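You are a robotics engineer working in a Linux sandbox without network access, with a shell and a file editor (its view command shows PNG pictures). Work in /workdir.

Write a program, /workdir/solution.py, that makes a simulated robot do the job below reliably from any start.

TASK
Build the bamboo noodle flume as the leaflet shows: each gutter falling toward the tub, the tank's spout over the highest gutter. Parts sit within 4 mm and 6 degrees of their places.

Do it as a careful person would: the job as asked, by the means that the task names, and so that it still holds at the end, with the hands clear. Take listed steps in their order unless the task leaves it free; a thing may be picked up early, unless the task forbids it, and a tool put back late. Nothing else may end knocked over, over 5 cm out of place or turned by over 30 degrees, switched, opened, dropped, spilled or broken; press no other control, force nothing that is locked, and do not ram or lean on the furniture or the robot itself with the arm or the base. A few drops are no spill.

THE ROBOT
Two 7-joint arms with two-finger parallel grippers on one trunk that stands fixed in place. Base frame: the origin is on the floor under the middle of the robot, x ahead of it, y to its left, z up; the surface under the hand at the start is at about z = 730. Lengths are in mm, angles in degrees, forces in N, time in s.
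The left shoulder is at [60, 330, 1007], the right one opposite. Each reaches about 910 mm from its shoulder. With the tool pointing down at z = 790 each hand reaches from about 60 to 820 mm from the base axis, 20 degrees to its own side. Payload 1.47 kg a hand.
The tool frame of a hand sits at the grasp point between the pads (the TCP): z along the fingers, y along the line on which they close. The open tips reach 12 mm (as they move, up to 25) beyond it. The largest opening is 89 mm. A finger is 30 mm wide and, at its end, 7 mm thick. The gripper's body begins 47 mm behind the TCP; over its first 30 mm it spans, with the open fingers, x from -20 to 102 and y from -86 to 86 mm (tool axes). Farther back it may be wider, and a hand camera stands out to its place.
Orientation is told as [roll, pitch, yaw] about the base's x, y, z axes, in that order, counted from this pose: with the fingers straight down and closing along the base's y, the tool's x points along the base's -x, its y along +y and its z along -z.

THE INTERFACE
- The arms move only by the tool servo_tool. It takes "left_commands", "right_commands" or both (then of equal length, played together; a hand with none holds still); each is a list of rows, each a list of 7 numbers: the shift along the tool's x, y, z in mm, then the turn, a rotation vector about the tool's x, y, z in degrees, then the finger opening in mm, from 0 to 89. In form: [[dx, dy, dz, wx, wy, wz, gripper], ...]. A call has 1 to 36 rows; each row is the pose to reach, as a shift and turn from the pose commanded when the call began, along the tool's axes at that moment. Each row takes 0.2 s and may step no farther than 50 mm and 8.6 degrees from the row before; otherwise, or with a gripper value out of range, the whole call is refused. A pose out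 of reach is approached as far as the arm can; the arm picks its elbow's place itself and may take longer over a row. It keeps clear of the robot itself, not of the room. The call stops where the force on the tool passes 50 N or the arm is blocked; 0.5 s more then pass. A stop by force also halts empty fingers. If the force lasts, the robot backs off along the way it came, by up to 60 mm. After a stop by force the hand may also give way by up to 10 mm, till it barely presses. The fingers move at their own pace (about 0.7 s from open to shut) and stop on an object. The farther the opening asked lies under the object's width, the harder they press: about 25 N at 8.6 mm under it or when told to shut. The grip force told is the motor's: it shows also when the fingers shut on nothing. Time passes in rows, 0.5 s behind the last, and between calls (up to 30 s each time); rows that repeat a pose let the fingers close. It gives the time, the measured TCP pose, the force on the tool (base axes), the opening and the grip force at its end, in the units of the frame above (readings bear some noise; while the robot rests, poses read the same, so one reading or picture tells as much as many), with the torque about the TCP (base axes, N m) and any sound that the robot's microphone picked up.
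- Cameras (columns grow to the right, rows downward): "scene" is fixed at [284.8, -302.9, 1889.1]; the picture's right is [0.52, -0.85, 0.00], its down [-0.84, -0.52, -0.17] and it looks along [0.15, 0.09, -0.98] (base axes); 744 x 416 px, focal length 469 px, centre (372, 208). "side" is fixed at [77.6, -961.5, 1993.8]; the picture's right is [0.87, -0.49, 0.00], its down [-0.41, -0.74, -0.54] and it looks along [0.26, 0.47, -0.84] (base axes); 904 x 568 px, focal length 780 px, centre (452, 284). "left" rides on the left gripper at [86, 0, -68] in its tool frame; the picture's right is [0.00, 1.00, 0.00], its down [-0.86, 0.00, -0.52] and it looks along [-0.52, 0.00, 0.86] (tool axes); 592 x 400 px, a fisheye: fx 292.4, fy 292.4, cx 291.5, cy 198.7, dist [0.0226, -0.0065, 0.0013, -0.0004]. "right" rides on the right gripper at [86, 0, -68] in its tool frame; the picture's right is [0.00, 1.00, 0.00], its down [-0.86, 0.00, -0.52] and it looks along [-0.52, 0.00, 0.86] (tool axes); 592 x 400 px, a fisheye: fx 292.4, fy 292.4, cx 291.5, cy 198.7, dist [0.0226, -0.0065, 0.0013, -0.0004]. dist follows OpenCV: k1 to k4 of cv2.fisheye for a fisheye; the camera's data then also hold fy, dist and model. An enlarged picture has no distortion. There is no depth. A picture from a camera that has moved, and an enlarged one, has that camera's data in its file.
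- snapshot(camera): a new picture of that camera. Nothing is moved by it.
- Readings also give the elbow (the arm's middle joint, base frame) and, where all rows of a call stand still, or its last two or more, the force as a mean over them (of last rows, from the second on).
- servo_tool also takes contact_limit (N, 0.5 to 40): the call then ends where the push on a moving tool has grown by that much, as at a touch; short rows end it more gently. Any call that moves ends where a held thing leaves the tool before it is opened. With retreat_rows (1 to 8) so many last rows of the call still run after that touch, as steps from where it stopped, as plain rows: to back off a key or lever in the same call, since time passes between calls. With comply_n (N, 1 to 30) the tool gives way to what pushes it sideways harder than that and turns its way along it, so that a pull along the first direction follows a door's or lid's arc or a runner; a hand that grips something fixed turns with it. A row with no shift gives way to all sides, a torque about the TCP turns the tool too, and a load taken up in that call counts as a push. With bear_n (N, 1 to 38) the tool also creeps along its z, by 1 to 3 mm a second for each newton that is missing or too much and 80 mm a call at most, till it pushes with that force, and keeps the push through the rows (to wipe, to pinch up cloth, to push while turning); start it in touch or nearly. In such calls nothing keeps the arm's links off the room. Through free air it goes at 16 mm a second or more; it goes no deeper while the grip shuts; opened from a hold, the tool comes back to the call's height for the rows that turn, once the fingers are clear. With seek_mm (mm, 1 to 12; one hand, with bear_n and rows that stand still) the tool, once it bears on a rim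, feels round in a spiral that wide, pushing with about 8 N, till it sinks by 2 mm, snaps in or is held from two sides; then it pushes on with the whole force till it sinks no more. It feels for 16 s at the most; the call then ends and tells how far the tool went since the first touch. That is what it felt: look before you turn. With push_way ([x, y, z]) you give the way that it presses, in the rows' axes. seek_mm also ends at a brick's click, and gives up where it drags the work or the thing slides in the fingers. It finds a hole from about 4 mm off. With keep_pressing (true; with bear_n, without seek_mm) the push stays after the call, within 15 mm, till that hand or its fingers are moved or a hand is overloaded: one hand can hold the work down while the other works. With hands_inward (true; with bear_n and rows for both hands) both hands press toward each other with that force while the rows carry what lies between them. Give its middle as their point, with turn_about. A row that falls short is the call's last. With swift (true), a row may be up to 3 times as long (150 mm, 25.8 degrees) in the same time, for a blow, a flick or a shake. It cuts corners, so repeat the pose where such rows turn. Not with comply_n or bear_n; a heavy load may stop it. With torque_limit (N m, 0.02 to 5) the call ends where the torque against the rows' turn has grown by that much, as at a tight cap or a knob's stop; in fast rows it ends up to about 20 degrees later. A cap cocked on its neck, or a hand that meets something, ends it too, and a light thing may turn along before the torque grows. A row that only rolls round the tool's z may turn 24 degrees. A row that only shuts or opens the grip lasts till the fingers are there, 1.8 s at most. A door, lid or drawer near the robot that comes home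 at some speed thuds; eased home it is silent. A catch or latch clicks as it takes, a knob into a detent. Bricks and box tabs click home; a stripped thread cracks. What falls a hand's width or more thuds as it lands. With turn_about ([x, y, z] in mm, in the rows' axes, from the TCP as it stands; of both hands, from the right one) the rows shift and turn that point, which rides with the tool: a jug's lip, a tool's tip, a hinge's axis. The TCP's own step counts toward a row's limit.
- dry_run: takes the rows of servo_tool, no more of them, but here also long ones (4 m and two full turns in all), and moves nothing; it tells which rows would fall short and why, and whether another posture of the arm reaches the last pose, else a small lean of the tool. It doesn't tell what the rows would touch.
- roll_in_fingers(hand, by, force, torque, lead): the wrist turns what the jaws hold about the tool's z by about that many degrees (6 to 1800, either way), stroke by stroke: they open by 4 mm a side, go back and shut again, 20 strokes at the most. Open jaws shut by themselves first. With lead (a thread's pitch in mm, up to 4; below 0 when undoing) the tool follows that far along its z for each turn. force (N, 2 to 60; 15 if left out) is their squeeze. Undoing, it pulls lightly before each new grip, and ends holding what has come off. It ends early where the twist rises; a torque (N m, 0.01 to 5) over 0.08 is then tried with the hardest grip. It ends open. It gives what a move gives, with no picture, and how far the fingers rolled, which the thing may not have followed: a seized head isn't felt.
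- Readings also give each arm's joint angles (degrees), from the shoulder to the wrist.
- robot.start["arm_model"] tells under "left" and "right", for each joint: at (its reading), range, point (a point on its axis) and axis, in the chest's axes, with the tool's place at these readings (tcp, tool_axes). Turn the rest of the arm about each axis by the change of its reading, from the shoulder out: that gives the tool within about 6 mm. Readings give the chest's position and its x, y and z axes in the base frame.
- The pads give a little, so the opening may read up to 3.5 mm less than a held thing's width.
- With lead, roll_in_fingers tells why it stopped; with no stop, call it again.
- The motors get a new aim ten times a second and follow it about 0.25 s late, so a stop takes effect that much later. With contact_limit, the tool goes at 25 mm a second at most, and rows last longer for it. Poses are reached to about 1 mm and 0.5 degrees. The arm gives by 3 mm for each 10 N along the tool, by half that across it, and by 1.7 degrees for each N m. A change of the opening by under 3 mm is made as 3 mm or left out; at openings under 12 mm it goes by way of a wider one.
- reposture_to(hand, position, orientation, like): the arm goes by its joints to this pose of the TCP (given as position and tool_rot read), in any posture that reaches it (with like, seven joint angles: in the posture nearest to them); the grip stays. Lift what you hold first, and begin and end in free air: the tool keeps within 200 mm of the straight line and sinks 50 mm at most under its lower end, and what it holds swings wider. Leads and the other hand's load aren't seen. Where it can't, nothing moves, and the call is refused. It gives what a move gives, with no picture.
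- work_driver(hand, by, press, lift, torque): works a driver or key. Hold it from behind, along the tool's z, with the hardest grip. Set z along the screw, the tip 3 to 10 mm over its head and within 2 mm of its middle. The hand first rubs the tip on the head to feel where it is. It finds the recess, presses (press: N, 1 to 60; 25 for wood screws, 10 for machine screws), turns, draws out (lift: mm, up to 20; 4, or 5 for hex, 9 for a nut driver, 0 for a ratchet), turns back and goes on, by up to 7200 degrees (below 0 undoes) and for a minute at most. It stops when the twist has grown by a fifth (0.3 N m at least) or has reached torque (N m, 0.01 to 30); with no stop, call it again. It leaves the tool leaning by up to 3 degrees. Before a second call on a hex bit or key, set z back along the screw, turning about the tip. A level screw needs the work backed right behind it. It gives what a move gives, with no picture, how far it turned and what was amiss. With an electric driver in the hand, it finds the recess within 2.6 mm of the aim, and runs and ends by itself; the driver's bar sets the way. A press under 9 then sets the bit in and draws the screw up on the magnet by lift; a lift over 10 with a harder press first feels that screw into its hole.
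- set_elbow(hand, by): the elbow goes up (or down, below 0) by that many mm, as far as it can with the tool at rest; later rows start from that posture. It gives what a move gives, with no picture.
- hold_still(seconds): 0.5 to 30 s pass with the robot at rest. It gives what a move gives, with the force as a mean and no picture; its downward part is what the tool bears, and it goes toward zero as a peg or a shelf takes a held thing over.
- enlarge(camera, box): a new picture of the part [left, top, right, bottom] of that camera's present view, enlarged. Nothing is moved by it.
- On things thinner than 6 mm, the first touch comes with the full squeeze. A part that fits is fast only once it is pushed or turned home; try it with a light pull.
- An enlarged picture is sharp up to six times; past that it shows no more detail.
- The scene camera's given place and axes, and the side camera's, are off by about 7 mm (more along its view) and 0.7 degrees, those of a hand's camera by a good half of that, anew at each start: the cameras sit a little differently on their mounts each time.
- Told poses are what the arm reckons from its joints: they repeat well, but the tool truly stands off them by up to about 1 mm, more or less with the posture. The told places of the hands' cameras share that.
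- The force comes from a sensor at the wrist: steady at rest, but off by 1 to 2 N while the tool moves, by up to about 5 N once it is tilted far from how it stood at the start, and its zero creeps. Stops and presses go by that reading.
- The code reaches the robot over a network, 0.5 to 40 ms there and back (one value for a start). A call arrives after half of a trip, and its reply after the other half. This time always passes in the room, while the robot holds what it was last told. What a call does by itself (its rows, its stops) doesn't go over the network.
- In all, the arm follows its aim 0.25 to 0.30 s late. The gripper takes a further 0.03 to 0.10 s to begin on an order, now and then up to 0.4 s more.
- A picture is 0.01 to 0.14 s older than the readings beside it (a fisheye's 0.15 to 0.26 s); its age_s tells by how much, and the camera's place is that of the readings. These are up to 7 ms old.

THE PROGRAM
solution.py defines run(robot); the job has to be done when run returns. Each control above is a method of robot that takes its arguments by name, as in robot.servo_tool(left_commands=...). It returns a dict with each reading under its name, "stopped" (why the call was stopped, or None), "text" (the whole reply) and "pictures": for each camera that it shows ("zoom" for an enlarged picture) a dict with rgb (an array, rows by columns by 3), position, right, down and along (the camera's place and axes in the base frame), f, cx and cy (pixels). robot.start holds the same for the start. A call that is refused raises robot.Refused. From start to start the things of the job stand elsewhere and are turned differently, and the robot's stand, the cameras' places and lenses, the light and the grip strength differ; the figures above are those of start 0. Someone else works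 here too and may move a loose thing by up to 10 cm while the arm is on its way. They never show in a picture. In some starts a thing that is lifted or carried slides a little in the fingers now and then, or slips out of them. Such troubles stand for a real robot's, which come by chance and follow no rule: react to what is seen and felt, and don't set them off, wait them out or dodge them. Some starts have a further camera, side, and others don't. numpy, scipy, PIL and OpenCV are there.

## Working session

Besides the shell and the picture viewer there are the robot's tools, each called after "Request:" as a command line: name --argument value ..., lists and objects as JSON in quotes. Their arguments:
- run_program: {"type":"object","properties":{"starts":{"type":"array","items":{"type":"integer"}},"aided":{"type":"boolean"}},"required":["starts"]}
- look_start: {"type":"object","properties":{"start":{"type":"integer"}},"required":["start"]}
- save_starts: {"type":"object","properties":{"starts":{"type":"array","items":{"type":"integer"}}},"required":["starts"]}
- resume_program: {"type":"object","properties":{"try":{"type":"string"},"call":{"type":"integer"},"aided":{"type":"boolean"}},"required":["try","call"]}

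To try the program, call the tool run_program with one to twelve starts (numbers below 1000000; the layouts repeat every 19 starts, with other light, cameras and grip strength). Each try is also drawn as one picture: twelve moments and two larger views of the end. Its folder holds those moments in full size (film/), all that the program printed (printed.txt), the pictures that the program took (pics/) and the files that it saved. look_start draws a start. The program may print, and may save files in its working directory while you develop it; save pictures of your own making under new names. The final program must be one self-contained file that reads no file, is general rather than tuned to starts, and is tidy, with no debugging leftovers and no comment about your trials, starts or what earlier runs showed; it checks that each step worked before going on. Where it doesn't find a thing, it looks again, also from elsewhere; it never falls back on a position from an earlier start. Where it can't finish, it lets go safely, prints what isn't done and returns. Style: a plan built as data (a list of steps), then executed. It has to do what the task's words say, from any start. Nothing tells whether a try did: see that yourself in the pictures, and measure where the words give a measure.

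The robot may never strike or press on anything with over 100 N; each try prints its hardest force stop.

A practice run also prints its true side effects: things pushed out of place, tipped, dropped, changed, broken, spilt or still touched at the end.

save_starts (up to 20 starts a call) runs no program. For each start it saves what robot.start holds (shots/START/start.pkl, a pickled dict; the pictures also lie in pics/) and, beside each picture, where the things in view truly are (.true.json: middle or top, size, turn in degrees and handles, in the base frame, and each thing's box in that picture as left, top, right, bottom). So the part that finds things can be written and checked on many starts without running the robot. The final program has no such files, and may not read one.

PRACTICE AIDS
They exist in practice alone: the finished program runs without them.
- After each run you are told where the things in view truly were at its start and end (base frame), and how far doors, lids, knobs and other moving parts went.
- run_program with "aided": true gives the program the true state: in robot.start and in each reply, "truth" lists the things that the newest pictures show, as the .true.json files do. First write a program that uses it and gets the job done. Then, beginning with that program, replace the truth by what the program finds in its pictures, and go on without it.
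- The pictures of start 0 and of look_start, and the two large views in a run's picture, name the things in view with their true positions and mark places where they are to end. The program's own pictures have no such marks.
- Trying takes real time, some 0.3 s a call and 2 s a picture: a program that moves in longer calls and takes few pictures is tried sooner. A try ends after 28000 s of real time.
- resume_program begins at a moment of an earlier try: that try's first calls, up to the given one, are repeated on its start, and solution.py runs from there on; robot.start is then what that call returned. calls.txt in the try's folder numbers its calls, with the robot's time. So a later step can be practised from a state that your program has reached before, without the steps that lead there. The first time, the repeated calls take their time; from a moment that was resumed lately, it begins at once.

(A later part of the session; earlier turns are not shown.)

```bash
cd /workdir; wc -l src/*.py; ls w; ls runs | tail -20; cat src/1_shapes.py
```

```text
  452 src/1_shapes.py
  335 src/2_vision.py
  145 src/3_world.py
  421 src/4_hand.py
  497 src/5_job.py
 1850 total
b2.py
b_gut.py
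b_post.py
b_rest.py
base.py
build.py
bundle.py
cal0.py
cal1.py
col.py
dev.py
devtail.py
drop.py
e1.py
ed.py
exp1.py
lg.sh
m1.png
m2.png
m3.png
meas.py
meas2.py
mo.py
mont.py
names.py
odd.py
prof.py
src_v1
src_v2
src_v3
t1.py
t10.py
t11.py
t12.py
t13.py
t14.py
t15.py
t16.py
t17.py
t18.py
t19.py
t2.py
t3.py
t4.py
t5.py
t6.py
t7.py
t8.py
t9.py
util.py
v.py
011_start0
011_start2
012_start0
012_start12
012_start15
012_start2
012_start3
012_start9
013_start1
013_start4
013_start5
013_start6
013_start7
013_start8
014_start10
014_start11
014_start13
014_start14
014_start16
014_start17
"""Builds the bamboo noodle flume that the leaflet shows.

The hand cameras survey the table and are calibrated on the holes of the board. The parts are
then put in place one by one in the leaflet's order (see STEPS). Each part is looked at right
before it is taken, again in the fingers over its place, and once more after it has been let go.
Lengths are in mm, angles in degrees, and places in the robot's base frame unless said otherwise.
"""
import copy
import itertools
from collections import Counter, namedtuple
from functools import cached_property, lru_cache

import cv2
import numpy as np
from scipy.ndimage import gaussian_filter1d
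from scipy.spatial.transform import Rotation

TABLE = 730.0
WORK_LO, WORK_HI = np.array([170.0, -1000.0]), np.array([1060.0, 620.0])
EX, EY, EZ = np.eye(3)


# ---------------------------------------------------------------------------------------------
# Geometry
# ---------------------------------------------------------------------------------------------

def turn(vector):
    return Rotation.from_rotvec(np.asarray(vector, float), degrees=True).as_matrix()


def spin(angle):
    return turn(angle * EZ)


def unit(v):
    v = np.asarray(v, float)
    return v / (np.linalg.norm(v, axis=-1, keepdims=True) + 1e-12)


def wrap(angle):
    return (angle + 180.0) % 360.0 - 180.0


def bearing(v):
    return float(np.degrees(np.arctan2(v[1], v[0])))


def angle_between(a, b):
    return float(np.degrees(np.arccos(np.clip(unit(a) @ unit(b), -1, 1))))


def spaced(a, b, step):
    """Points from a to b, no farther apart than step."""
    a, b = np.asarray(a, float), np.asarray(b, float)
    return np.linspace(a, b, int(np.ceil(np.linalg.norm(b - a) / step)) + 1)


def lattice(lo, hi, step):
    axes = [spaced(a, b, step) for a, b in zip(lo, hi)]
    return np.stack(np.meshgrid(*axes, indexing="ij"), -1).reshape(-1, len(axes))


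def box_skin(lo, hi, step):
    points = lattice(lo, hi, step)
    return points[(np.isclose(points, lo) | np.isclose(points, hi)).any(1)]


def rays(count, start=0.0, sweep=360.0):
    a = np.radians(start + sweep * (np.arange(count) + 0.5) / count)
    return np.stack([np.cos(a), np.sin(a), 0 * a], -1)


def ring(radius, z, count=12):
    return radius * rays(count) + z * EZ


class Pose:
    def __init__(self, p=(0, 0, 0), R=np.eye(3)):
        self.p, self.R = np.array(p, float), np.array(R, float)

    def __mul__(self, other):
        return Pose(self.out(other.p), self.R @ other.R)

    def inverse(self):
        return Pose(-self.p @ self.R, self.R.T)

    def out(self, points):
        return np.asarray(points) @ self.R.T + self.p

    def into(self, points):
        return (np.asarray(points) - self.p) @ self.R

    def shifted(self, by):
        return Pose(self.p + by, self.R)

    def at_height(self, z):
        return Pose([*self.p[:2], z], self.R)

    def turned(self, R, about):
        return Pose(about + R @ (self.p - about), R @ self.R)


# ---------------------------------------------------------------------------------------------
# The things of the job
# ---------------------------------------------------------------------------------------------

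class Shape:
    """A kind of thing in its own frame: the origin is under its middle, z is up.

    cloud: points of its surface; edges: rows of point, tangent and the normals of the two faces
    that meet there; cones: round walls, whose outline depends on the viewer; marks: groups of
    points that have (weight above 0) or lack (below 0) some colours, to find the thing by when it
    stands upright; period: the turn that repeats its looks, 0 if it is round.
    """

    def __init__(self, name, colours, period=0):
        self.name, self.colours, self.period = name, tuple(colours.split()), period
        self.cloud, self.edges = np.zeros((0, 3)), np.zeros((0, 4, 3))
        self.cones, self.marks = [], []

    @property
    def height(self):
        return self.cloud[:, 2].max()

    @property
    def radius(self):
        return np.hypot(*self.cloud[:, :2].T).max()

    def add_surface(self, points):
        self.cloud = np.vstack([self.cloud, points])

    def add_edge(self, *columns):
        self.edges = np.vstack([self.edges, np.stack(np.broadcast_arrays(*columns), 1)])

    def add_line(self, a, b, face, other_face, step=4):
        self.add_edge(spaced(a, b, step)[1:-1], unit(np.subtract(b, a)), face, other_face)

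    def add_hole(self, x, y, z, radius):
        out = rays(int(12 + radius))
        self.add_edge(radius * out + [x, y, z], np.cross(EZ, out), EZ, EZ)

    def add_lathe(self, profile, rims=(), walls=(), frame=Pose()):
        """A body of revolution; the (radius, z) profile runs from the bottom up its outside."""
        profile = np.array(profile, float)
        slopes = unit(np.diff(profile, axis=0))
        for a, b in zip(profile, profile[1:]):
            for r, z in spaced(a, b, 1.4):
                self.add_surface(frame.out(ring(r, z, int(4.5 * r) + 1)))
        for i in rims:
            r, z = profile[i]
            out = rays(int(14 + 1.4 * r))
            faces = [dz * out - dr * EZ for dr, dz in slopes[i - 1:i + 1]]
            self.add_edge(frame.out(r * out + z * EZ),
                          *[v @ frame.R.T for v in (np.cross(EZ, out), *faces)])
        self.cones += [(frame, *profile[i], *profile[i + 1], 0 * EX) for i in walls]

    def add_block(self, length, width, height):
        x, y = length / 2, width / 2
        self.add_surface(lattice([-x, -y, height], [x, y, height], 1.4))
        corners = np.array([[-x, -y, height], [x, -y, height], [x, y, height], [-x, y, height]])
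        for a, b in zip(corners, np.roll(corners, -1, 0)):
            self.add_line(a, b, EZ, EZ, step=8)

    def add_mark(self, colours, weight, *points):
        self.marks.append((tuple(colours.split()), weight, np.vstack(points)))

    def at_rest(self, R):
        """Its pose in an attitude, with its middle over the origin and its lowest point at z = 0."""
        return Pose([*-R[:2, 2] * self.height / 2, -(self.cloud @ R[2]).min()], R)

    def marks_when_turned(self, R):
        """Marks for any attitude: its colours within its outline from above, and none around."""
        points = self.cloud @ R.T
        corner = points[:, :2].min(0) - 15
        top = np.full((70, 70), -999, np.float32)
        np.maximum.at(top, tuple(np.rint((points[:, :2] - corner) / 3).astype(int).T), points[:, 2])
        narrow, wide, wider = (op(top, np.ones((k, k), np.uint8))
                               for op, k in ((cv2.erode, 3), (cv2.dilate, 3), (cv2.dilate, 5)))
        marks = []
        for weight, where, z in ((1, narrow > -999, top), (-1, (wide == -999) & (wider > -999), wider)):
            spots = np.c_[corner + 3 * np.argwhere(where), z[where]]
            marks.append((self.colours, weight, np.random.default_rng(0).permutation(spots)[:32] @ R))
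        return marks

    def outline(self, eye):
        """The edge points that face an eye, and their tangents."""
        sight = unit(eye - self.edges[:, 0])
        facing = np.einsum("nfk,nk->nf", self.edges[:, 2:], sight).max(1) > 0.12
        points, tangents = [self.edges[facing, 0]], [self.edges[facing, 1]]
        for frame, r0, z0, r1, z1, open_side in self.cones:
            seen_from = frame.into(eye)
            cosine = (r0 + (r1 - r0) / (z1 - z0) * (seen_from[2] - z0)) / np.hypot(*seen_from[:2])
            if abs(cosine) < 0.85:
                for side in (-1, 1):
                    out = spin(bearing(seen_from) + side * np.degrees(np.arccos(cosine)))[:, 0]
                    if out @ open_side <= 0:
                        a, b = frame.out([r0 * out + z0 * EZ, r1 * out + z1 * EZ])
                        points.append(spaced(a, b, 3)[1:-1])
                        tangents.append(np.broadcast_to(unit(b - a), points[-1].shape))
        points, tangents = np.vstack(points), np.vstack(tangents)
        in_sight = ~self.hides(points, eye)
        return points[in_sight], tangents[in_sight]

    def hides(self, points, eye):
        """Which of the points lie behind its own round walls."""
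        hidden = np.zeros(len(points), bool)
        on_the_way = points + np.arange(2.0, 110.0, 3.0)[:, None, None] * unit(eye - points)
        for frame, r0, z0, r1, z1, open_side in self.cones:
            q = frame.into(on_the_way)
            inside = np.hypot(q[..., 0], q[..., 1]) < np.interp(q[..., 2], [z0, z1], [r0, r1]) - 0.8
            beside = (q[..., 2] > z0) & (q[..., 2] < z1) & (q @ open_side <= 0)
            hidden |= ((inside[1:] != inside[:-1]) & beside[1:] & beside[:-1]).any(0)
        return hidden

    def lookalikes(self, pose, fallen=False):
        """The pose, and those others in which it shows much the same outline."""
        spins = {0: [0], 180: [0, 180], 360: range(0, 360, 15) if fallen else [0]}[self.period]
        flips = [0, 180] if fallen and self.period != 180 else [0]
        return [pose * Pose().turned(turn(flip * EX) @ spin(angle), self.height / 2 * EZ)
                for flip in flips for angle in spins]


BOARD_TOP, HOLE_FLOOR, RECESS_FLOOR, PEG = 20.0, 7.0, 13.0, 11.0
FLUME_Y, CUP_Y = 23.1, -43.9
POST_XS = (159.0, 79.0, 19.0, -61.0, -121.0, -201.0, -275.2)       # from the tub to the tank
TUB_X, CUP_XS = 240.0, (49.0, -91.0)
GUTTER_FRAME = Pose([0, 0, 38.1], turn(4.0 * EY))                  # the trough's axis; x falls


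def make_post(name, length):
    shape, cap, node = Shape(name, "green pale"), length - PEG, 0.62 * (length - 3)
    shape.add_lathe([(0, 0), (12, 0), (14, 3), (14, node - 2.5), (14, node + 2.5), (14, cap), (6, cap),
                     (6, length - 3), (4, length), (0, length)], rims=(2, 3, 4, 5, 8), walls=(2, 4, 6))
    shape.add_mark("pale", 0.7, ring(7, cap + 3, 8))
    shape.add_mark("pale", -0.7, ring(22, cap + 3))
    shape.add_mark("pale green", 0.5, spaced([0, 0, 22], [0, 0, cap - 8], 8))
    shape.add_mark("pale green", -0.5, [0, 0, length + 16], [0, 0, length + 24])
    return shape


def make_gutter():
    shape, frame, half = Shape("gutter", "green pale olive", 180), GUTTER_FRAME, 80.0
    arc = rays(44, 180, 180)[:, [2, 0, 1]]
    for x in spaced(-half, half, 1.4):
        shape.add_surface(frame.out(np.vstack([22 * arc, 18 * arc]) + x * EX))
    for x in (-40, 40):
        shape.add_lathe([(0, 0), (12, 0), (12, 15 - x / 15)], rims=(1,), walls=(1,), frame=Pose(x * EX))
    shape.cones.append((frame * Pose(R=turn(90 * EY)), 21.7, -half, 21.7, half, -EX))
    along, arc = frame.R[:, 0], arc[1::3]
    for side, (radius, facing) in itertools.product((-1, 1), ((21.7, 1), (18, -1))):
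        shape.add_line(*frame.out([[x, radius * side, 0] for x in (-half, half)]), EZ, EZ)
        shape.add_edge(frame.out(radius * arc + side * half * EX), np.cross(EX, arc) @ frame.R.T,
                       side * along, facing * arc @ frame.R.T)
        shape.add_line(*frame.out([[facing * half, y * side, 0] for y in (18, 22)]), EZ, EZ, 0.8)
    shape.add_mark("pale", 1, lattice([-72, -10, 36], [72, 10, 36], 20))
    shape.add_mark("pale", -0.6, lattice([-66, -32, 36], [66, 32, 36], 64))
    shape.add_mark("pale", -0.4, [-90, 0, 36], [90, 0, 36])
    return shape


def make_tank():
    shape = Shape("tank", "green pale olive", 360)
    shape.add_lathe([(0, 0), (27, 0), (27, 14), (27, 18), (27, 80), (22.4, 80), (22.4, 20), (0, 20)],
                    rims=(1, 2, 3, 4, 5), walls=(1, 2, 3))
    shape.add_lathe([(0, 0), (5, 0), (5, 29.4), (0, 29.4)], rims=(2,), walls=(1,),
                    frame=Pose([27, 0, 32.4], turn(99 * EY)))
    shape.add_mark("olive dark", 0.7, ring(14, 80))
    shape.add_mark("olive dark", -0.7, ring(34, 80))
    shape.add_mark("pale green", 0.3, ring(25, 80), ring(25, 64))
    shape.add_mark("pale green", 0.3, spaced([36, 0, 31], [54, 0, 28], 6))
    shape.add_mark("pale green", -0.3, [[46, y, 29] for y in (-14, 14)])
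    return shape


def make_lid():
    shape = Shape("lid", "wood")
    shape.add_lathe([(0, 0), (19.5, 0), (21, 7), (28, 7), (28, 11.5), (26, 13), (8.7, 13), (8.7, 25),
                     (6.5, 27), (0, 27)], rims=(3, 4, 7))
    shape.add_mark("wood", 1, ring(20, 14), ring(8, 14, 4))
    shape.add_mark("wood", -1, ring(37, 14))
    return shape


def make_vessel(name, colours, foot, rim, height, wall, floor, rims=(1, 2)):
    shape, inside = Shape(name, colours), colours.split()[0]
    shape.add_lathe([(0, 0), (foot, 0), (rim, height), (rim - wall, height), (foot - wall, floor),
                     (0, floor)], rims, walls=(1,))
    shape.add_mark(inside, 1, ring(rim - 11, height, 16), ring(rim / 3, height, 6))
    shape.add_mark(inside, -1, ring(rim + 8, height, 16))
    return shape


def make_cup():
    shape = make_vessel("cup", "dark red", 22.5, 28, 55, 3, 4, rims=(1, 2, 3))
    shape.add_mark("red", 0.6, ring(26, 55), ring(25, 40))
    return shape


def make_board():
    shape = Shape("board", "wood", 360)
    shape.add_block(610, 160, BOARD_TOP)
    for x, y, radius in ([(x, FLUME_Y, 14.1) for x in POST_XS] + [(TUB_X, FLUME_Y, 47.4)]
                         + [(x, CUP_Y, 24.3) for x in CUP_XS]):
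        shape.add_hole(x, y, BOARD_TOP, radius)
    shape.add_mark("wood", 0.6, lattice([-295, -70, 20], [295, 70, 20], 150))
    shape.add_mark("wood", -0.6, lattice([-280, -90, 20], [280, 90, 20], 190),
                   [[x, y, 20] for x in (-315, 315) for y in (-50, 50)])
    shape.add_mark("wood", -0.4, [[x, FLUME_Y, 20] for x in POST_XS])
    shape.add_mark("wood", 0.4, [[x, -FLUME_Y + 10, 20] for x in POST_XS])
    return shape


def make_rack():
    shape = Shape("rack", "dark", 180)
    shape.add_block(390, 46, 20)
    inside = lattice([-188, -16, 20], [188, 16, 20], 33)
    shape.add_mark("dark", 0.6, inside)
    shape.add_mark("table", -0.4, inside)
    shape.add_mark("table", 0.4, lattice([-180, -36, 20], [180, 36, 20], 72))
    shape.add_mark("dark", 0.2, [[x, y, 20] for x in (-188, 188) for y in (-14, 14)])
    shape.add_mark("dark", -0.3, [[x, y, 20] for x in (-205, 205) for y in (-14, 14)])
    return shape


def make_carton():
    shape = Shape("carton", "blue", 180)
    shape.add_block(200, 116, 40)
    shape.add_mark("blue", 1, lattice([-92, -50, 40], [92, 50, 40], 50))
    shape.add_mark("blue", -1, box_skin([-110, -68], [110, 68], 50) @ np.eye(2, 3) + 40 * EZ)
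    return shape


def make_leaflet():
    """A card that leans back along x; it is found by the pictures in its lowest row."""
    shape, face = Shape("leaflet", "table", 360), Pose(R=turn(29.5 * EY))
    shape.add_surface(face.out(lattice([0, -212, 0], [0, 212, 305], 1.4)))
    shape.add_surface(lattice([150, -212, 250], [200, 212, 250], 1.4))

    def printed(y0, z0, y1, z1):
        return face.out(spaced([0, y0, z0], [0, y1, z1], 12))

    pictures = printed(-190, 36, -80, 36), printed(-190, 56, -80, 56), printed(-40, 25, 50, 40)
    paper = (printed(-190, 18, -80, 18), printed(-190, 72, -80, 72), printed(-208, 30, -208, 60),
             printed(-65, 50, -40, 70), printed(0, 10, 60, 15))
    shape.add_mark("wood dark red olive green straw", 0.5, *pictures)
    shape.add_mark("table", -0.5, *pictures)
    shape.add_mark("table", 0.5, *paper)
    return shape


SHAPES = {shape.name: shape for shape in (
    make_board(), make_rack(), make_leaflet(), make_carton(),
    make_vessel("tub", "birch", 43.5, 55, 36.3, 4.5, 5),
    make_vessel("basket", "straw", 35, 49, 41.8, 3, 3),
    make_cup(), make_lid(), make_tank(), make_gutter(),
    make_post("tank post", 160), make_post("long post", 128),
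    make_post("medium post", 96), make_post("short post", 64))}


class Thing:
    def __init__(self, kind, pose):
        self.kind, self.shape, self.pose = kind, SHAPES[kind], pose
        self.drawn = None
        self.seat = None                            # its pose on the board, once it is in place

    @property
    def middle(self):
        return self.pose.out(self.shape.height / 2 * EZ)

    @property
    def tilt(self):
        return angle_between(self.pose.R[:, 2], EZ)

    @property
    def marks(self):
        return self.shape.marks if self.tilt < 15 else self.shape.marks_when_turned(self.pose.R)

    @property
    def hull(self):
        """Enough points of its surface to bound it."""
        return self.pose.out(self.shape.cloud[::7])

    def cells(self):
        """The cells of the relief that the thing covers, and its height in each."""
        if self.drawn is None or self.drawn[0] is not self.pose:
            points = self.pose.out(self.shape.cloud)
            points = points[np.argsort(-points[:, 2])]
            cells, first = np.unique(Relief.cell(points), return_index=True)
            self.drawn = self.pose, cells, points[first, 2].astype(np.float32)
        return self.drawn[1:]


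class Relief:
    """The height of the highest thing over each spot of the table."""

    STEP, LO, SIZE = 2.0, np.array([-100.0, -1200.0]), (700, 1050)

    def __init__(self, things):
        self.top = np.full(self.SIZE[0] * self.SIZE[1], TABLE, np.float32)
        for thing in things:
            cells, heights = thing.cells()
            self.top[cells] = np.maximum(self.top[cells], heights)
        self.widened = {0: self.top}

    @classmethod
    def cell(cls, points):
        i = np.clip((points[..., :2] - cls.LO) / cls.STEP, 0, np.subtract(cls.SIZE, 1)).astype(int)
        return i[..., 0] * cls.SIZE[1] + i[..., 1]

    def under(self, points, margin=0):
        """The highest height within the margin around each point."""
        if margin not in self.widened:
            size = 2 * int(margin / self.STEP) + 1
            disc = cv2.getStructuringElement(cv2.MORPH_ELLIPSE, (size, size))
            self.widened[margin] = cv2.dilate(self.top.reshape(self.SIZE), disc).ravel()
        return self.widened[margin][self.cell(points)]

    def hides(self, points, eye):
        lengths = np.arange(2.0, 330.0, 3.0)[:, None, None]
        on_the_way = points + lengths * unit(eye - points)
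        near = lengths[..., 0] < np.linalg.norm(eye - points, axis=1)
        return (near & (self.under(on_the_way) > on_the_way[..., 2] + 1)).any(0)


# ---------------------------------------------------------------------------------------------
# The gripper, in the tool's frame
# ---------------------------------------------------------------------------------------------

def tip_length(gap):
    return float(np.interp(gap, [0, 28, 45, 60, 89], [24.5, 24, 22.3, 20, 12]))


@lru_cache(maxsize=None)
def finger_parts(gap):
    """Points on the pads, the fingers' backs and the links that carry them."""
    tip, y = tip_length(gap), gap / 2
    elbow = np.array([np.interp(gap, [5, 28, 60, 89], v)
                      for v in ([0, 0, 0, 0], [55, 65, 77, 86], [-41, -47, -57, -70])])
    knuckle = np.array([0, y + 15, tip - 44])
    one_side = (box_skin([-15, y, tip - 38], [15, y + 7, tip], 7.5),
                box_skin([-9, y + 7, tip - 48], [9, y + 15, tip - 8], 9),
                np.vstack([spaced(a + x * EX, b + x * EX, 7) for x in (-1, 0, 1) for a, b, x in (
                    (knuckle, elbow, 8 * x), (elbow, np.array([0, 45, -95]), 8 * x),
                    (knuckle - 12 * EY, np.array([0, 20, -65]), 14 * x))]))
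    return [part * [1, side, 1] for side in (-1, 1) for part in one_side]


GRIPPER_BODY = np.vstack([
    box_skin([-22, -53, -78], [30, 53, -48], 11), box_skin([-38, -53, -160], [38, 53, -78], 14),
    box_skin([72, -15, -102], [110, 15, -62], 10), box_skin([37, -15, -130], [85, 15, -102], 14),
    box_skin([-57, -25, -124], [-30, 25, -78], 14),
    *[ring(46, z, 16) for z in range(-290, -150, 20)]])
```

```bash
cd /workdir; cat src/2_vision.py
```

```text
# ---------------------------------------------------------------------------------------------
# Seeing
# ---------------------------------------------------------------------------------------------

# Colours as logarithms relative to the table top: (brightness, red - green, green - blue),
# then the spread of each.
COLOURS = {
    "table": ((-0.15, 0.00, -0.01), (0.40, 0.03, 0.055)),
    "wood": ((-0.55, 0.35, 0.29), (0.30, 0.06, 0.06)),
    "pale": ((-0.30, 0.03, 0.26), (0.25, 0.035, 0.07)),
    "green": ((-1.00, -0.20, 0.62), (0.35, 0.09, 0.20)),
    "olive": ((-1.55, 0.06, 0.33), (0.40, 0.05, 0.10)),
    "dark": ((-2.00, 0.10, 0.02), (0.60, 0.13, 0.12)),
    "red": ((-1.30, 0.80, 0.10), (0.50, 0.22, 0.10)),
    "straw": ((-0.85, 0.25, 0.52), (0.30, 0.05, 0.08)),
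    "birch": ((-0.25, 0.13, 0.20), (0.25, 0.035, 0.05)),
    "blue": ((-0.70, -0.30, -0.45), (0.50, 0.18, 0.20)),
}


class View:
    """A picture of a hand camera, whole or enlarged. The mount, which all views of that camera
    share, corrects the place that the picture tells."""

    def __init__(self, picture, tool, gap, mount):
        self.picture, self.tool, self.mount = picture, tool, mount
        self.told = Pose(picture["position"],
                         np.transpose([picture[k] for k in ("right", "down", "along")]))
        self.rgb = cv2.GaussianBlur(np.asarray(picture["rgb"], np.float32), (0, 0), 0.8)
        light = cv2.GaussianBlur(self.rgb.mean(2), (0, 0), 6)[..., None] + 40
        self.slopes = [cv2.Sobel(self.rgb, -1, *d, ksize=3) / (8 * light) for d in ((1, 0), (0, 1))]
        rows, columns = np.indices(self.rgb.shape[:2])
        right, down = (columns - picture["cx"]) / picture["f"], (rows - picture["cy"]) / picture["f"]
        self.free = np.pad(np.ones(np.subtract(rows.shape, 12), bool), 6)
        if "dist" in picture:                       # the gripper's body fills the lowest rows
            self.free &= (down < 0.555) & (np.hypot(right, down) < 1.09)
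        else:
            self.free &= down < 0.64
        self.free = self.without(*[tool.out(p) for p in finger_parts(round(gap))]).free

    @property
    def camera(self):
        return self.told * Pose(self.mount[:3], turn(self.mount[3:]))

    def project(self, points):
        q, pic = self.camera.into(points), self.picture
        centre = [pic["cx"] - 0.5, pic["cy"] - 0.5]
        if "dist" not in pic:
            return q[..., :2] / q[..., 2:].clip(5) * pic["f"] + centre
        r = np.hypot(q[..., 0], q[..., 1]) + 1e-9
        a = np.arctan2(r, q[..., 2])
        stretch = a * np.polyval([*pic["dist"][::-1], 1.0], a * a) / r
        return q[..., :2] * stretch[..., None] * [pic["f"], pic["fy"]] + centre

    def without(self, *bodies):
        """The same view with what these clouds of points cover left out."""
        covered = np.zeros(self.free.shape, np.uint8)
        for points in bodies:
            hull = cv2.convexHull(np.rint(self.project(points)).astype(np.int32))
            cv2.fillConvexPoly(covered, hull, 1)
        view, rim = copy.copy(self), 2 * int(2 + self.picture["f"] / 200) + 1
        view.free = self.free & (cv2.dilate(covered, np.ones((rim, rim), np.uint8)) == 0)
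        return view

    def pixels(self, points):
        """The flat pixel index of each point, and whether the picture shows that pixel."""
        height, width = self.free.shape
        u, v = np.moveaxis(np.rint(self.project(points)).astype(int), -1, 0)
        index = v.clip(0, height - 1) * width + u.clip(0, width - 1)
        return index, self.free.ravel()[index]

    @cached_property
    def colours(self):
        """For each pixel, the likelihood of each of the COLOURS."""
        logs = np.log(self.rgb + 10).reshape(-1, 3)
        tints = logs @ np.array([[1 / 3, 1, 0], [1 / 3, -1, 1], [1 / 3, 0, -1]], np.float32)
        index, shown = self.pixels(lattice([250, -900, TABLE], [950, 500, TABLE], 10))
        top = tints[np.unique(index[shown])]
        if len(top) < 100:
            top = tints[self.free.ravel()]
        top = top[top[:, 0] > np.percentile(top[:, 0], 90) - 0.5]
        white = np.array([np.median(top[:, 0]), 0.02, 0.10])
        for width in (0.16, 0.08, 0.05):
            near = np.linalg.norm(top[:, 1:] - white[1:], axis=1) < width
            white = np.median(top[near], 0) if near.sum() > 20 else white
        tints -= white.astype(np.float32)
        odds = np.stack([np.exp(-0.5 * (((tints - mean) / spread) ** 2).sum(1)) / np.prod(spread)
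                         for mean, spread in np.float32(list(COLOURS.values()))], -1)
        return odds / (odds.sum(1, keepdims=True) + 1.0)


class Field:
    """The colours that several views see on level planes over a patch of the table."""

    STEP, LAYER, PAD = 4.0, 8.0, 82

    def __init__(self, views, lo, hi):
        self.views, self.lo, self.hi = views, lo, hi
        axes = [np.arange(a, b, self.STEP) for a, b in zip(lo, hi)]
        self.spots = np.stack(np.meshgrid(*axes, indexing="ij"), -1)
        self.layers, self.planes = {}, {}

    def layer(self, level):
        if level not in self.layers:
            points = np.insert(self.spots, 2, TABLE + level * self.LAYER, -1)
            total = np.zeros((*points.shape[:2], len(COLOURS)), np.float32)
            weights = np.full(points.shape[:2], 1e-9, np.float32)
            for view in self.views:
                distance = np.linalg.norm(points - view.camera.p, axis=-1)
                near = distance < 700
                index, shown = view.pixels(points[near])
                weight = np.float32(shown * (300 / distance[near].clip(200)) ** 4)
                total[near] += view.colours[index] * weight[:, None]
                weights[near] += weight
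            self.layers[level] = total / weights[..., None]
        return self.layers[level]

    def plane(self, colours, z):
        key = colours, round(z / self.LAYER)
        if key not in self.planes:
            channels = [list(COLOURS).index(c) for c in colours]
            self.planes[key] = np.pad(self.layer(key[1])[..., channels].sum(-1), self.PAD)
        return self.planes[key]

    def score(self, marks, stance):
        """For each spot, how well a thing's marks match if it is there in that stance."""
        rows, columns = self.spots.shape[:2]
        total = np.zeros((rows, columns), np.float32)
        for colours, weight, points in marks:
            for x, y, z in stance.out(points).tolist():
                i, j = self.PAD + round(x / self.STEP), self.PAD + round(y / self.STEP)
                total += weight / len(points) * self.plane(colours, z)[i:i + rows, j:j + columns]
        return total

    def search(self, marks, stances, count):
        """The best few poses for a thing with these marks, as (score, pose), the best first."""
        best = np.full(self.spots.shape[:2], -np.inf, np.float32)
        which = np.zeros(best.shape, int)
        for k, stance in enumerate(stances):
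            score = self.score(marks, stance)
            which[score > best] = k
            best = np.maximum(best, score)
        found = []
        for _ in range(count):
            at = np.unravel_index(best.argmax(), best.shape)
            found.append((best[at], stances[which[at]].shifted([*self.spots[at], TABLE])))
            best[np.linalg.norm(self.spots - self.spots[at], axis=-1) < 24] = -np.inf
        return found

    def search_upright(self, shape, count):
        step = np.clip(np.degrees(8 / shape.radius), 2, 10)
        return self.search(shape.marks, [Pose(R=spin(a)) for a in np.arange(0, shape.period or 1, step)], count)

    def search_fallen(self, shape, levels, count):
        """The same for a part in any attitude, with its lowest point at one of the levels."""
        if shape.name == "gutter":
            attitudes = [turn(pitch * EY) @ turn(roll * EX)
                         for pitch in (-18, 0, 18) for roll in range(0, 360, 36)]
        else:
            attitudes = [turn(tilt * EY) @ spin(angle) for tilt in range(0, 181, 15)
                         for angle in range(30, shape.period or 31, 60)]
        found = []
        for R in attitudes:
            rest = shape.at_rest(R)
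            stances = [Pose(level * EZ, spin(a)) * rest for level in levels for a in range(0, 360, 9)]
            found += self.search(shape.marks_when_turned(R), stances, 2)
        return sorted(found, key=lambda result: -result[0])[:count]


class Trace:
    """How strong an edge a view shows at each offset across each point of a thing's outline."""

    def __init__(self, view, thing, relief, reach):
        eye, pose = view.camera.p, thing.pose
        points, tangents = thing.shape.outline(pose.into(eye))
        points, tangents = pose.out(points), tangents @ pose.R.T
        keep = view.pixels(points)[1] & (np.linalg.norm(points - eye, axis=1) < 560)
        keep &= np.linalg.norm(np.cross(unit(points - eye), tangents), axis=1) > 0.2
        keep[keep] = ~relief.hides(points[keep], eye)
        self.points, tangents = points[keep], tangents[keep]
        self.across = unit(np.cross(self.points - eye, tangents))
        self.offsets = np.linspace(-reach, reach, 49)
        self.response, self.sigma = np.zeros((0, 49)), np.zeros(0)
        if keep.any():
            at = view.project(self.points)
            normal = unit(view.project(self.points + tangents) - at)[:, ::-1] * [1, -1]
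            scale = ((view.project(self.points + self.across) - at) * normal).sum(1)
            where = np.float32(at[:, None] + (normal * scale[:, None])[:, None] * self.offsets[:, None])
            change = sum(cv2.remap(slope, where, None, cv2.INTER_CUBIC) * normal[:, k, None, None]
                         for k, slope in enumerate(view.slopes))
            grey = change.mean(-1, keepdims=True)
            self.response = np.linalg.norm(grey + 2.5 * (change - grey), axis=-1)
            self.sigma = np.hypot(0.15, 0.3 / scale)

    def rates(self, about):
        """How far each point moves across the outline for a shift (mm) and a turn (degrees)."""
        return np.hstack([self.across, np.radians(np.cross(self.points - about, self.across))])

    def edges(self, expected, width):
        """The offset of the edge near the expected one at each point, and the weight it merits."""
        r, step = self.response, self.offsets[1] - self.offsets[0]
        width = np.maximum(width, 3 * self.sigma)[:, None]
        peak = (r[:, 1:-1] >= r[:, :-2]) & (r[:, 1:-1] > r[:, 2:])
        miss = (self.offsets[1:-1] - np.reshape(expected, (-1, 1))) / width
        merit = peak * r[:, 1:-1] * np.exp(-0.5 * miss ** 2)
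        k, rows = merit.argmax(1) + 1, np.arange(len(r))
        before, at, after = r[rows, k - 1], r[rows, k], r[rows, k + 1]
        fraction = np.clip(0.5 * (before - after) / (before - 2 * at + after - 1e-9), -0.5, 0.5)
        return self.offsets[k] + step * fraction, np.clip(merit.max(1) / 0.04 - 0.3, 0, 1)


def best_motion(traces, rates):
    """Tries motions with each component in -1..1; returns that which lays most points on edges."""
    response = np.vstack([t.response for t in traces])
    response = response / (response + 0.05)
    offsets, rng = traces[0].offsets, np.random.default_rng(0)
    rows, leaders = np.arange(len(response)), np.zeros((1, rates.shape[1]))
    for spread, blur in ((1, 2.5), (0.35, 1.5), (0.12, 0.7), (0.04, 0.5)):
        smooth = gaussian_filter1d(response, blur, axis=1)
        smooth[:, [0, -1]] = 0
        trials = leaders[rng.integers(len(leaders), size=900)]
        trials = np.vstack([leaders, trials + rng.uniform(-spread, spread, trials.shape)])
        k = np.rint((trials @ rates.T - offsets[0]) / (offsets[1] - offsets[0])).astype(int)
        merit = smooth[rows, k.clip(0, len(offsets) - 1)].sum(1) - 1.5 * (trials ** 2).sum(1)
        leaders = trials[np.argsort(-merit)[:10]]
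    return leaders[0]


def robust_solve(rates, offsets, weights, sigma, start, stiffness):
    """Least squares that gives little weight to far-off offsets and is drawn lightly to zero."""
    x = start
    for _ in range(6):
        w = weights / sigma ** 2 / (1 + ((rates @ x - offsets) / (2 * sigma)) ** 2)
        x = np.linalg.solve(rates.T * w @ rates + np.diag(stiffness + 0 * x), rates.T @ (w * offsets))
    return x


def motions(shifts=(), turns=()):
    """The ways that a fit may move a thing: shifts (mm) and turns (degrees) at their largest."""
    return np.array([[*v, 0, 0, 0] for v in shifts] + [[0, 0, 0, *v] for v in turns], float)


def sliding(shape, reach=7.0):
    """The motions of a thing that stands on the table."""
    swing = min(10.0, np.degrees(reach / shape.radius))
    return motions([reach * EX, reach * EY], [swing * EZ] if shape.period else [])


def tumbling(shape, R, reach=7.0):
    """The motions of a thing in the attitude R that rests on who knows what."""
    arms = shape.cloud - shape.height / 2 * EZ
    turns = [R[:, k] * min(20.0, np.degrees(reach / np.linalg.norm(np.delete(arms, k, 1), axis=1).max()))
             for k in range(3 if shape.period else 2)]
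    return motions(reach * np.diag([1, 1, 1.5]), turns)


def fit(thing, views, relief, ways, reach=10.0, about=None):
    """Moves the thing so that its outline lies on the pictures' edges.

    Returns the share of the outline that then has an edge (0 if too little of it is in sight),
    and the evidence: by how much the outline with an edge outweighs that without.
    """
    about = thing.middle if about is None else about
    for stage, width in enumerate((1.2, 0.7, 0.5)):
        traces = [Trace(view, thing, relief, 3.5 if stage else reach) for view in views]
        traces = [t for t in traces if len(t.points)]
        if sum(len(t.points) for t in traces) < 14:
            return 0.0, -np.inf
        parts = [t.rates(about) @ ways.T for t in traces]
        rates, sigma = np.vstack(parts), np.concatenate([t.sigma for t in traces])
        x = np.zeros(len(ways)) if stage else best_motion(traces, rates)
        offsets, weights = np.hstack([t.edges(part @ x, width) for t, part in zip(traces, parts)])
        x = robust_solve(rates, offsets, weights, sigma, x, 4.0)
        thing.pose = thing.pose.turned(turn(x @ ways[:, 3:]), about).shifted(x @ ways[:, :3])
    on_edge = weights * (np.abs(rates @ x - offsets) < 0.3 + 2.5 * sigma)
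    return float(np.average(on_edge, weights=1 / sigma)), float(((on_edge - 0.4) / sigma).sum())


def best_fit(kind, starts, views, relief, ways, reach=6.0, about=None):
    """Fits a thing from each of several poses, of which the first is the likeliest; returns the
    quality and the thing for the fit with the most evidence."""
    things = [Thing(kind, start) for start in starts]
    qualities, evidence = np.transpose([fit(thing, views, relief, ways, reach, about) for thing in things])
    evidence[0] *= 1.05
    return qualities[evidence.argmax()], things[evidence.argmax()]


def calibrate(mount, views, pose, relief):
    """Corrects a camera's mount by its views of the board; returns the board's pose as it sees it.

    In the first rounds each view is matched to the board on its own, within a wide reach.
    """
    board, ways = Thing("board", pose), motions([EX, EY], [EZ])
    stiffness = np.array([0.01, 0.01, 0.01, 1, 1, 1, 30, 30, 30])
    for reach, width in ((14, 1.5), (8, 1.5), (0, 1.2), (0, 0.7), (0, 0.5)):
        blocks, found, sigmas = [], [], []
        for view in views:
            trace = Trace(view, board, relief, 4.0 + 1.2 * reach)
            if len(trace.points) < 80:
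                continue
            expected = 0.0
            if reach:
                free = trace.rates(trace.points.mean(0)) @ motions(reach * np.eye(3), [reach / 8 * EZ]).T
                expected = free @ best_motion([trace], free)
            by_mount = -trace.rates(view.camera.p) @ np.kron(np.eye(2), view.camera.R)
            blocks.append(np.hstack([trace.rates(board.middle) @ ways.T, by_mount]))
            found.append(trace.edges(expected, width))
            sigmas.append(trace.sigma * (3 if reach else 1))
        if not blocks:
            break
        rates, (offsets, weights) = np.vstack(blocks), np.hstack(found)
        x = np.linalg.solve(rates.T * weights @ rates + np.diag(stiffness), rates.T @ (weights * offsets))
        x = robust_solve(rates, offsets, weights, np.concatenate(sigmas), x, stiffness)
        board.pose = board.pose.turned(spin(x[2]), board.middle).shifted([x[0], x[1], 0])
        mount += x[3:]
    return board.pose


def presence(thing, view, relief):
    """The share of the thing's own colours that shows at its place; None if that is out of sight."""
    shares = []
    for colours, weight, points in thing.marks:
        if weight > 0 and "table" not in colours:
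            points = thing.pose.out(points)
            index, shown = view.pixels(points)
            shown &= np.linalg.norm(points - view.camera.p, axis=1) < 480
            shown &= unit(view.camera.p - points)[:, 2] > 0.6
            shown &= ~relief.hides(points, view.camera.p)
            if shown.mean() < 0.7:
                return None
            channels = [list(COLOURS).index(c) for c in colours]
            shares.append(view.colours[index[shown]][:, channels].sum(1).mean())
    return max(shares)
```

```bash
cd /workdir; cat src/3_world.py
```

```text
# ---------------------------------------------------------------------------------------------
# What is where
# ---------------------------------------------------------------------------------------------

POSTS = ("tank post", "long post", "medium post", "short post")
FITTINGS = ("board", "rack", "leaflet", "carton")
STOCK = Counter({**dict.fromkeys(SHAPES, 1), "cup": 2, "gutter": 3, **dict.fromkeys(POSTS[1:], 2)})


class World:
    def __init__(self):
        self.things = []
        self.footholds = []                         # spots where parts were seen to stand

    @property
    def board(self):
        return next((t for t in self.things if t.kind == "board"), None)

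    def relief(self, *without):
        return Relief([t for t in self.things if t not in without])

    def loose(self, kind=None):
        return [t for t in self.things
                if t.seat is None and t.kind not in FITTINGS and kind in (None, t.kind)]

    def missing(self):
        return STOCK - Counter(t.kind for t in self.things)

    def set_board(self, pose):
        self.board.pose = pose
        for thing in self.things:
            if thing.seat is not None:
                thing.pose = pose * thing.seat

    def is_over_board(self, thing):
        return Relief([self.board]).under(thing.hull).max() > TABLE

    def is_taken(self, thing):
        """Whether known things fill the room that this one would need."""
        cells, heights = thing.cells()
        tops = self.relief().top[cells]
        if thing.tilt > 15:
            return np.mean(np.abs(tops - heights) < 8) > 0.4
        return np.mean(tops > thing.pose.p[2] + BOARD_TOP - HOLE_FLOOR + 3) > 0.3

    def could_rest(self, thing):
        """Whether it touches the table or known things so that they would bear it."""
        hull, middle = thing.hull, thing.middle
        contacts = np.float32(hull[hull[:, 2] < self.relief(thing).under(hull, 4) + 7, :2])
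        return (len(contacts) > 0 and middle[2] > TABLE + 8
                and cv2.pointPolygonTest(cv2.convexHull(contacts), tuple(middle[:2]), True) > -15)

    def supports(self, kind, pose):
        """The heights that a thing of that kind may stand at, at the place of this pose."""
        fittings = Relief([t for t in self.things if t.kind in FITTINGS])
        if kind in FITTINGS or fittings.under(pose.p, 8) <= TABLE:
            return [TABLE]
        return [TABLE, TABLE + BOARD_TOP, TABLE + (HOLE_FLOOR if kind in POSTS else RECESS_FLOOR)]

    def examine(self, kind, pose, fallen, views, relief):
        """Fits a thing of that kind near a rough pose; returns the fit's quality and the thing.

        Posts differ only in length, so an upright one may turn out to be of another kind.
        """
        shape = SHAPES[kind]
        if not len(shape.edges):
            return 0.6, Thing(kind, pose)
        views = sorted(views, key=lambda v: np.linalg.norm((v.camera.p - pose.p)[:2]))[:7]
        for kinds in ([kind], POSTS if kind in POSTS and not fallen else [kind]):
            if fallen:
                starts, ways = [pose], tumbling(shape, pose.R, 8)
            else:
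                starts, ways = [pose.at_height(z) for z in self.supports(kind, pose)], sliding(shape)
            starts = [other for start in starts for other in shape.lookalikes(start)]
            quality, thing = max((best_fit(k, starts, views, relief, ways, 10) for k in kinds),
                                 key=lambda result: result[0])
            if quality < (0.2 if fallen else 0.3):
                break
            pose = thing.pose
        return quality, thing

    def guesses(self, kind, field, fallen_too):
        """Rough (score, pose, whether fallen) for the missing things of a kind, by their colours."""
        shape, spare = SHAPES[kind], 5 if kind in POSTS else 0 if kind in FITTINGS else 2
        found = [(*result, False) for result in field.search_upright(shape, self.missing()[kind] + spare)]
        if fallen_too and kind not in FITTINGS:
            alike = [t.hull for t in self.things
                     if t.kind not in FITTINGS and set(t.shape.colours) & set(shape.colours)]
            rest = Field([view.without(*alike) for view in field.views], field.lo, field.hi)
            built = max([t.hull[:, 2].max() - TABLE for t in self.things if t.seat], default=0)
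            levels = [0, BOARD_TOP, *np.arange(45, built, 30)]
            found += [(*result, True) for result in rest.search_fallen(shape, levels, 16)]
            if shape.colours == self.board.shape.colours:
                spots = self.board.pose.out(lattice([-290, -65, 0], [290, 65, 0], 16))
                found += [(0.6, Pose(p), False) for p in spots if (field.lo < p[:2]).all() and (p[:2] < field.hi).all()]
        return [guess for guess in found if guess[0] > 0.4]

    def discover(self, views, lo=WORK_LO, hi=WORK_HI, kinds=tuple(SHAPES), fallen_too=False):
        """Adds those missing things that the views show in a patch of the table; returns them."""
        field, known = Field(views, np.maximum(lo, WORK_LO), np.minimum(hi, WORK_HI)), len(self.things)
        for group in [(k,) for k in kinds if k not in POSTS] + [[k for k in kinds if k in POSTS]]:
            relief, candidates = self.relief(), []
            for kind in filter(self.missing().get, group):
                for score, pose, fallen in self.guesses(kind, field, fallen_too):
                    quality, thing = self.examine(kind, pose, fallen, views, relief)
                    if fallen_too and score * quality > 0.38: note("  guess", score, quality, fallen, thing, self.could_rest(thing))  # DEV
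                    if fallen and not self.could_rest(thing):
                        continue
                    if score * quality > (0.2 if kind in FITTINGS else 0.38):
                        candidates.append((quality + 0.3 * score - 0.1 * fallen, thing))
            for merit, thing in sorted(candidates, key=lambda candidate: -candidate[0]):
                if self.missing()[thing.kind] and (thing.kind in FITTINGS or not self.is_taken(thing)):
                    self.things.append(thing)
                    note("found", thing, merit)  # DEV
                    if thing.kind not in FITTINGS and not fallen_too:
                        self.footholds.append(thing.pose.p[:2])
        return self.things[known:]

    def forget_absent(self, view):
        """Drops the loose parts that a view doesn't show at their places; returns them."""
        absent = []
        for thing in self.loose():
            if np.linalg.norm(thing.middle - view.camera.p) < 480:
                share = presence(thing, view, self.relief(thing))
                if share is not None and share < 0.4:
                    note("absent", thing, share)  # DEV
                    absent.append(thing)
        self.things = [t for t in self.things if t not in absent]
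        return absent

    def resting_places(self, thing, R=np.eye(3)):
        """Free poses for a thing in an attitude, between the spots where parts have stood."""
        hull, relief = cv2.convexHull(np.float32(self.footholds)), self.relief(thing)
        spots = [p for p in lattice(WORK_LO, WORK_HI, 20) if cv2.pointPolygonTest(hull, tuple(p), True) > 5]
        angles = range(0, 360, 45 if R[2, 2] < 0.9 else 90 if thing.shape.period else 360)
        rest, used = thing.shape.at_rest(R), []
        for spot in sorted(spots, key=lambda p: np.linalg.norm(p - [450, 0])):
            if all(np.linalg.norm(spot - other) > 55 for other in used):
                for angle in angles:
                    pose = Pose([*spot, TABLE], spin(angle)) * rest
                    if relief.under(pose.out(thing.shape.cloud[::11]), 20).max() <= TABLE:
                        used.append(spot)
                        yield pose
```

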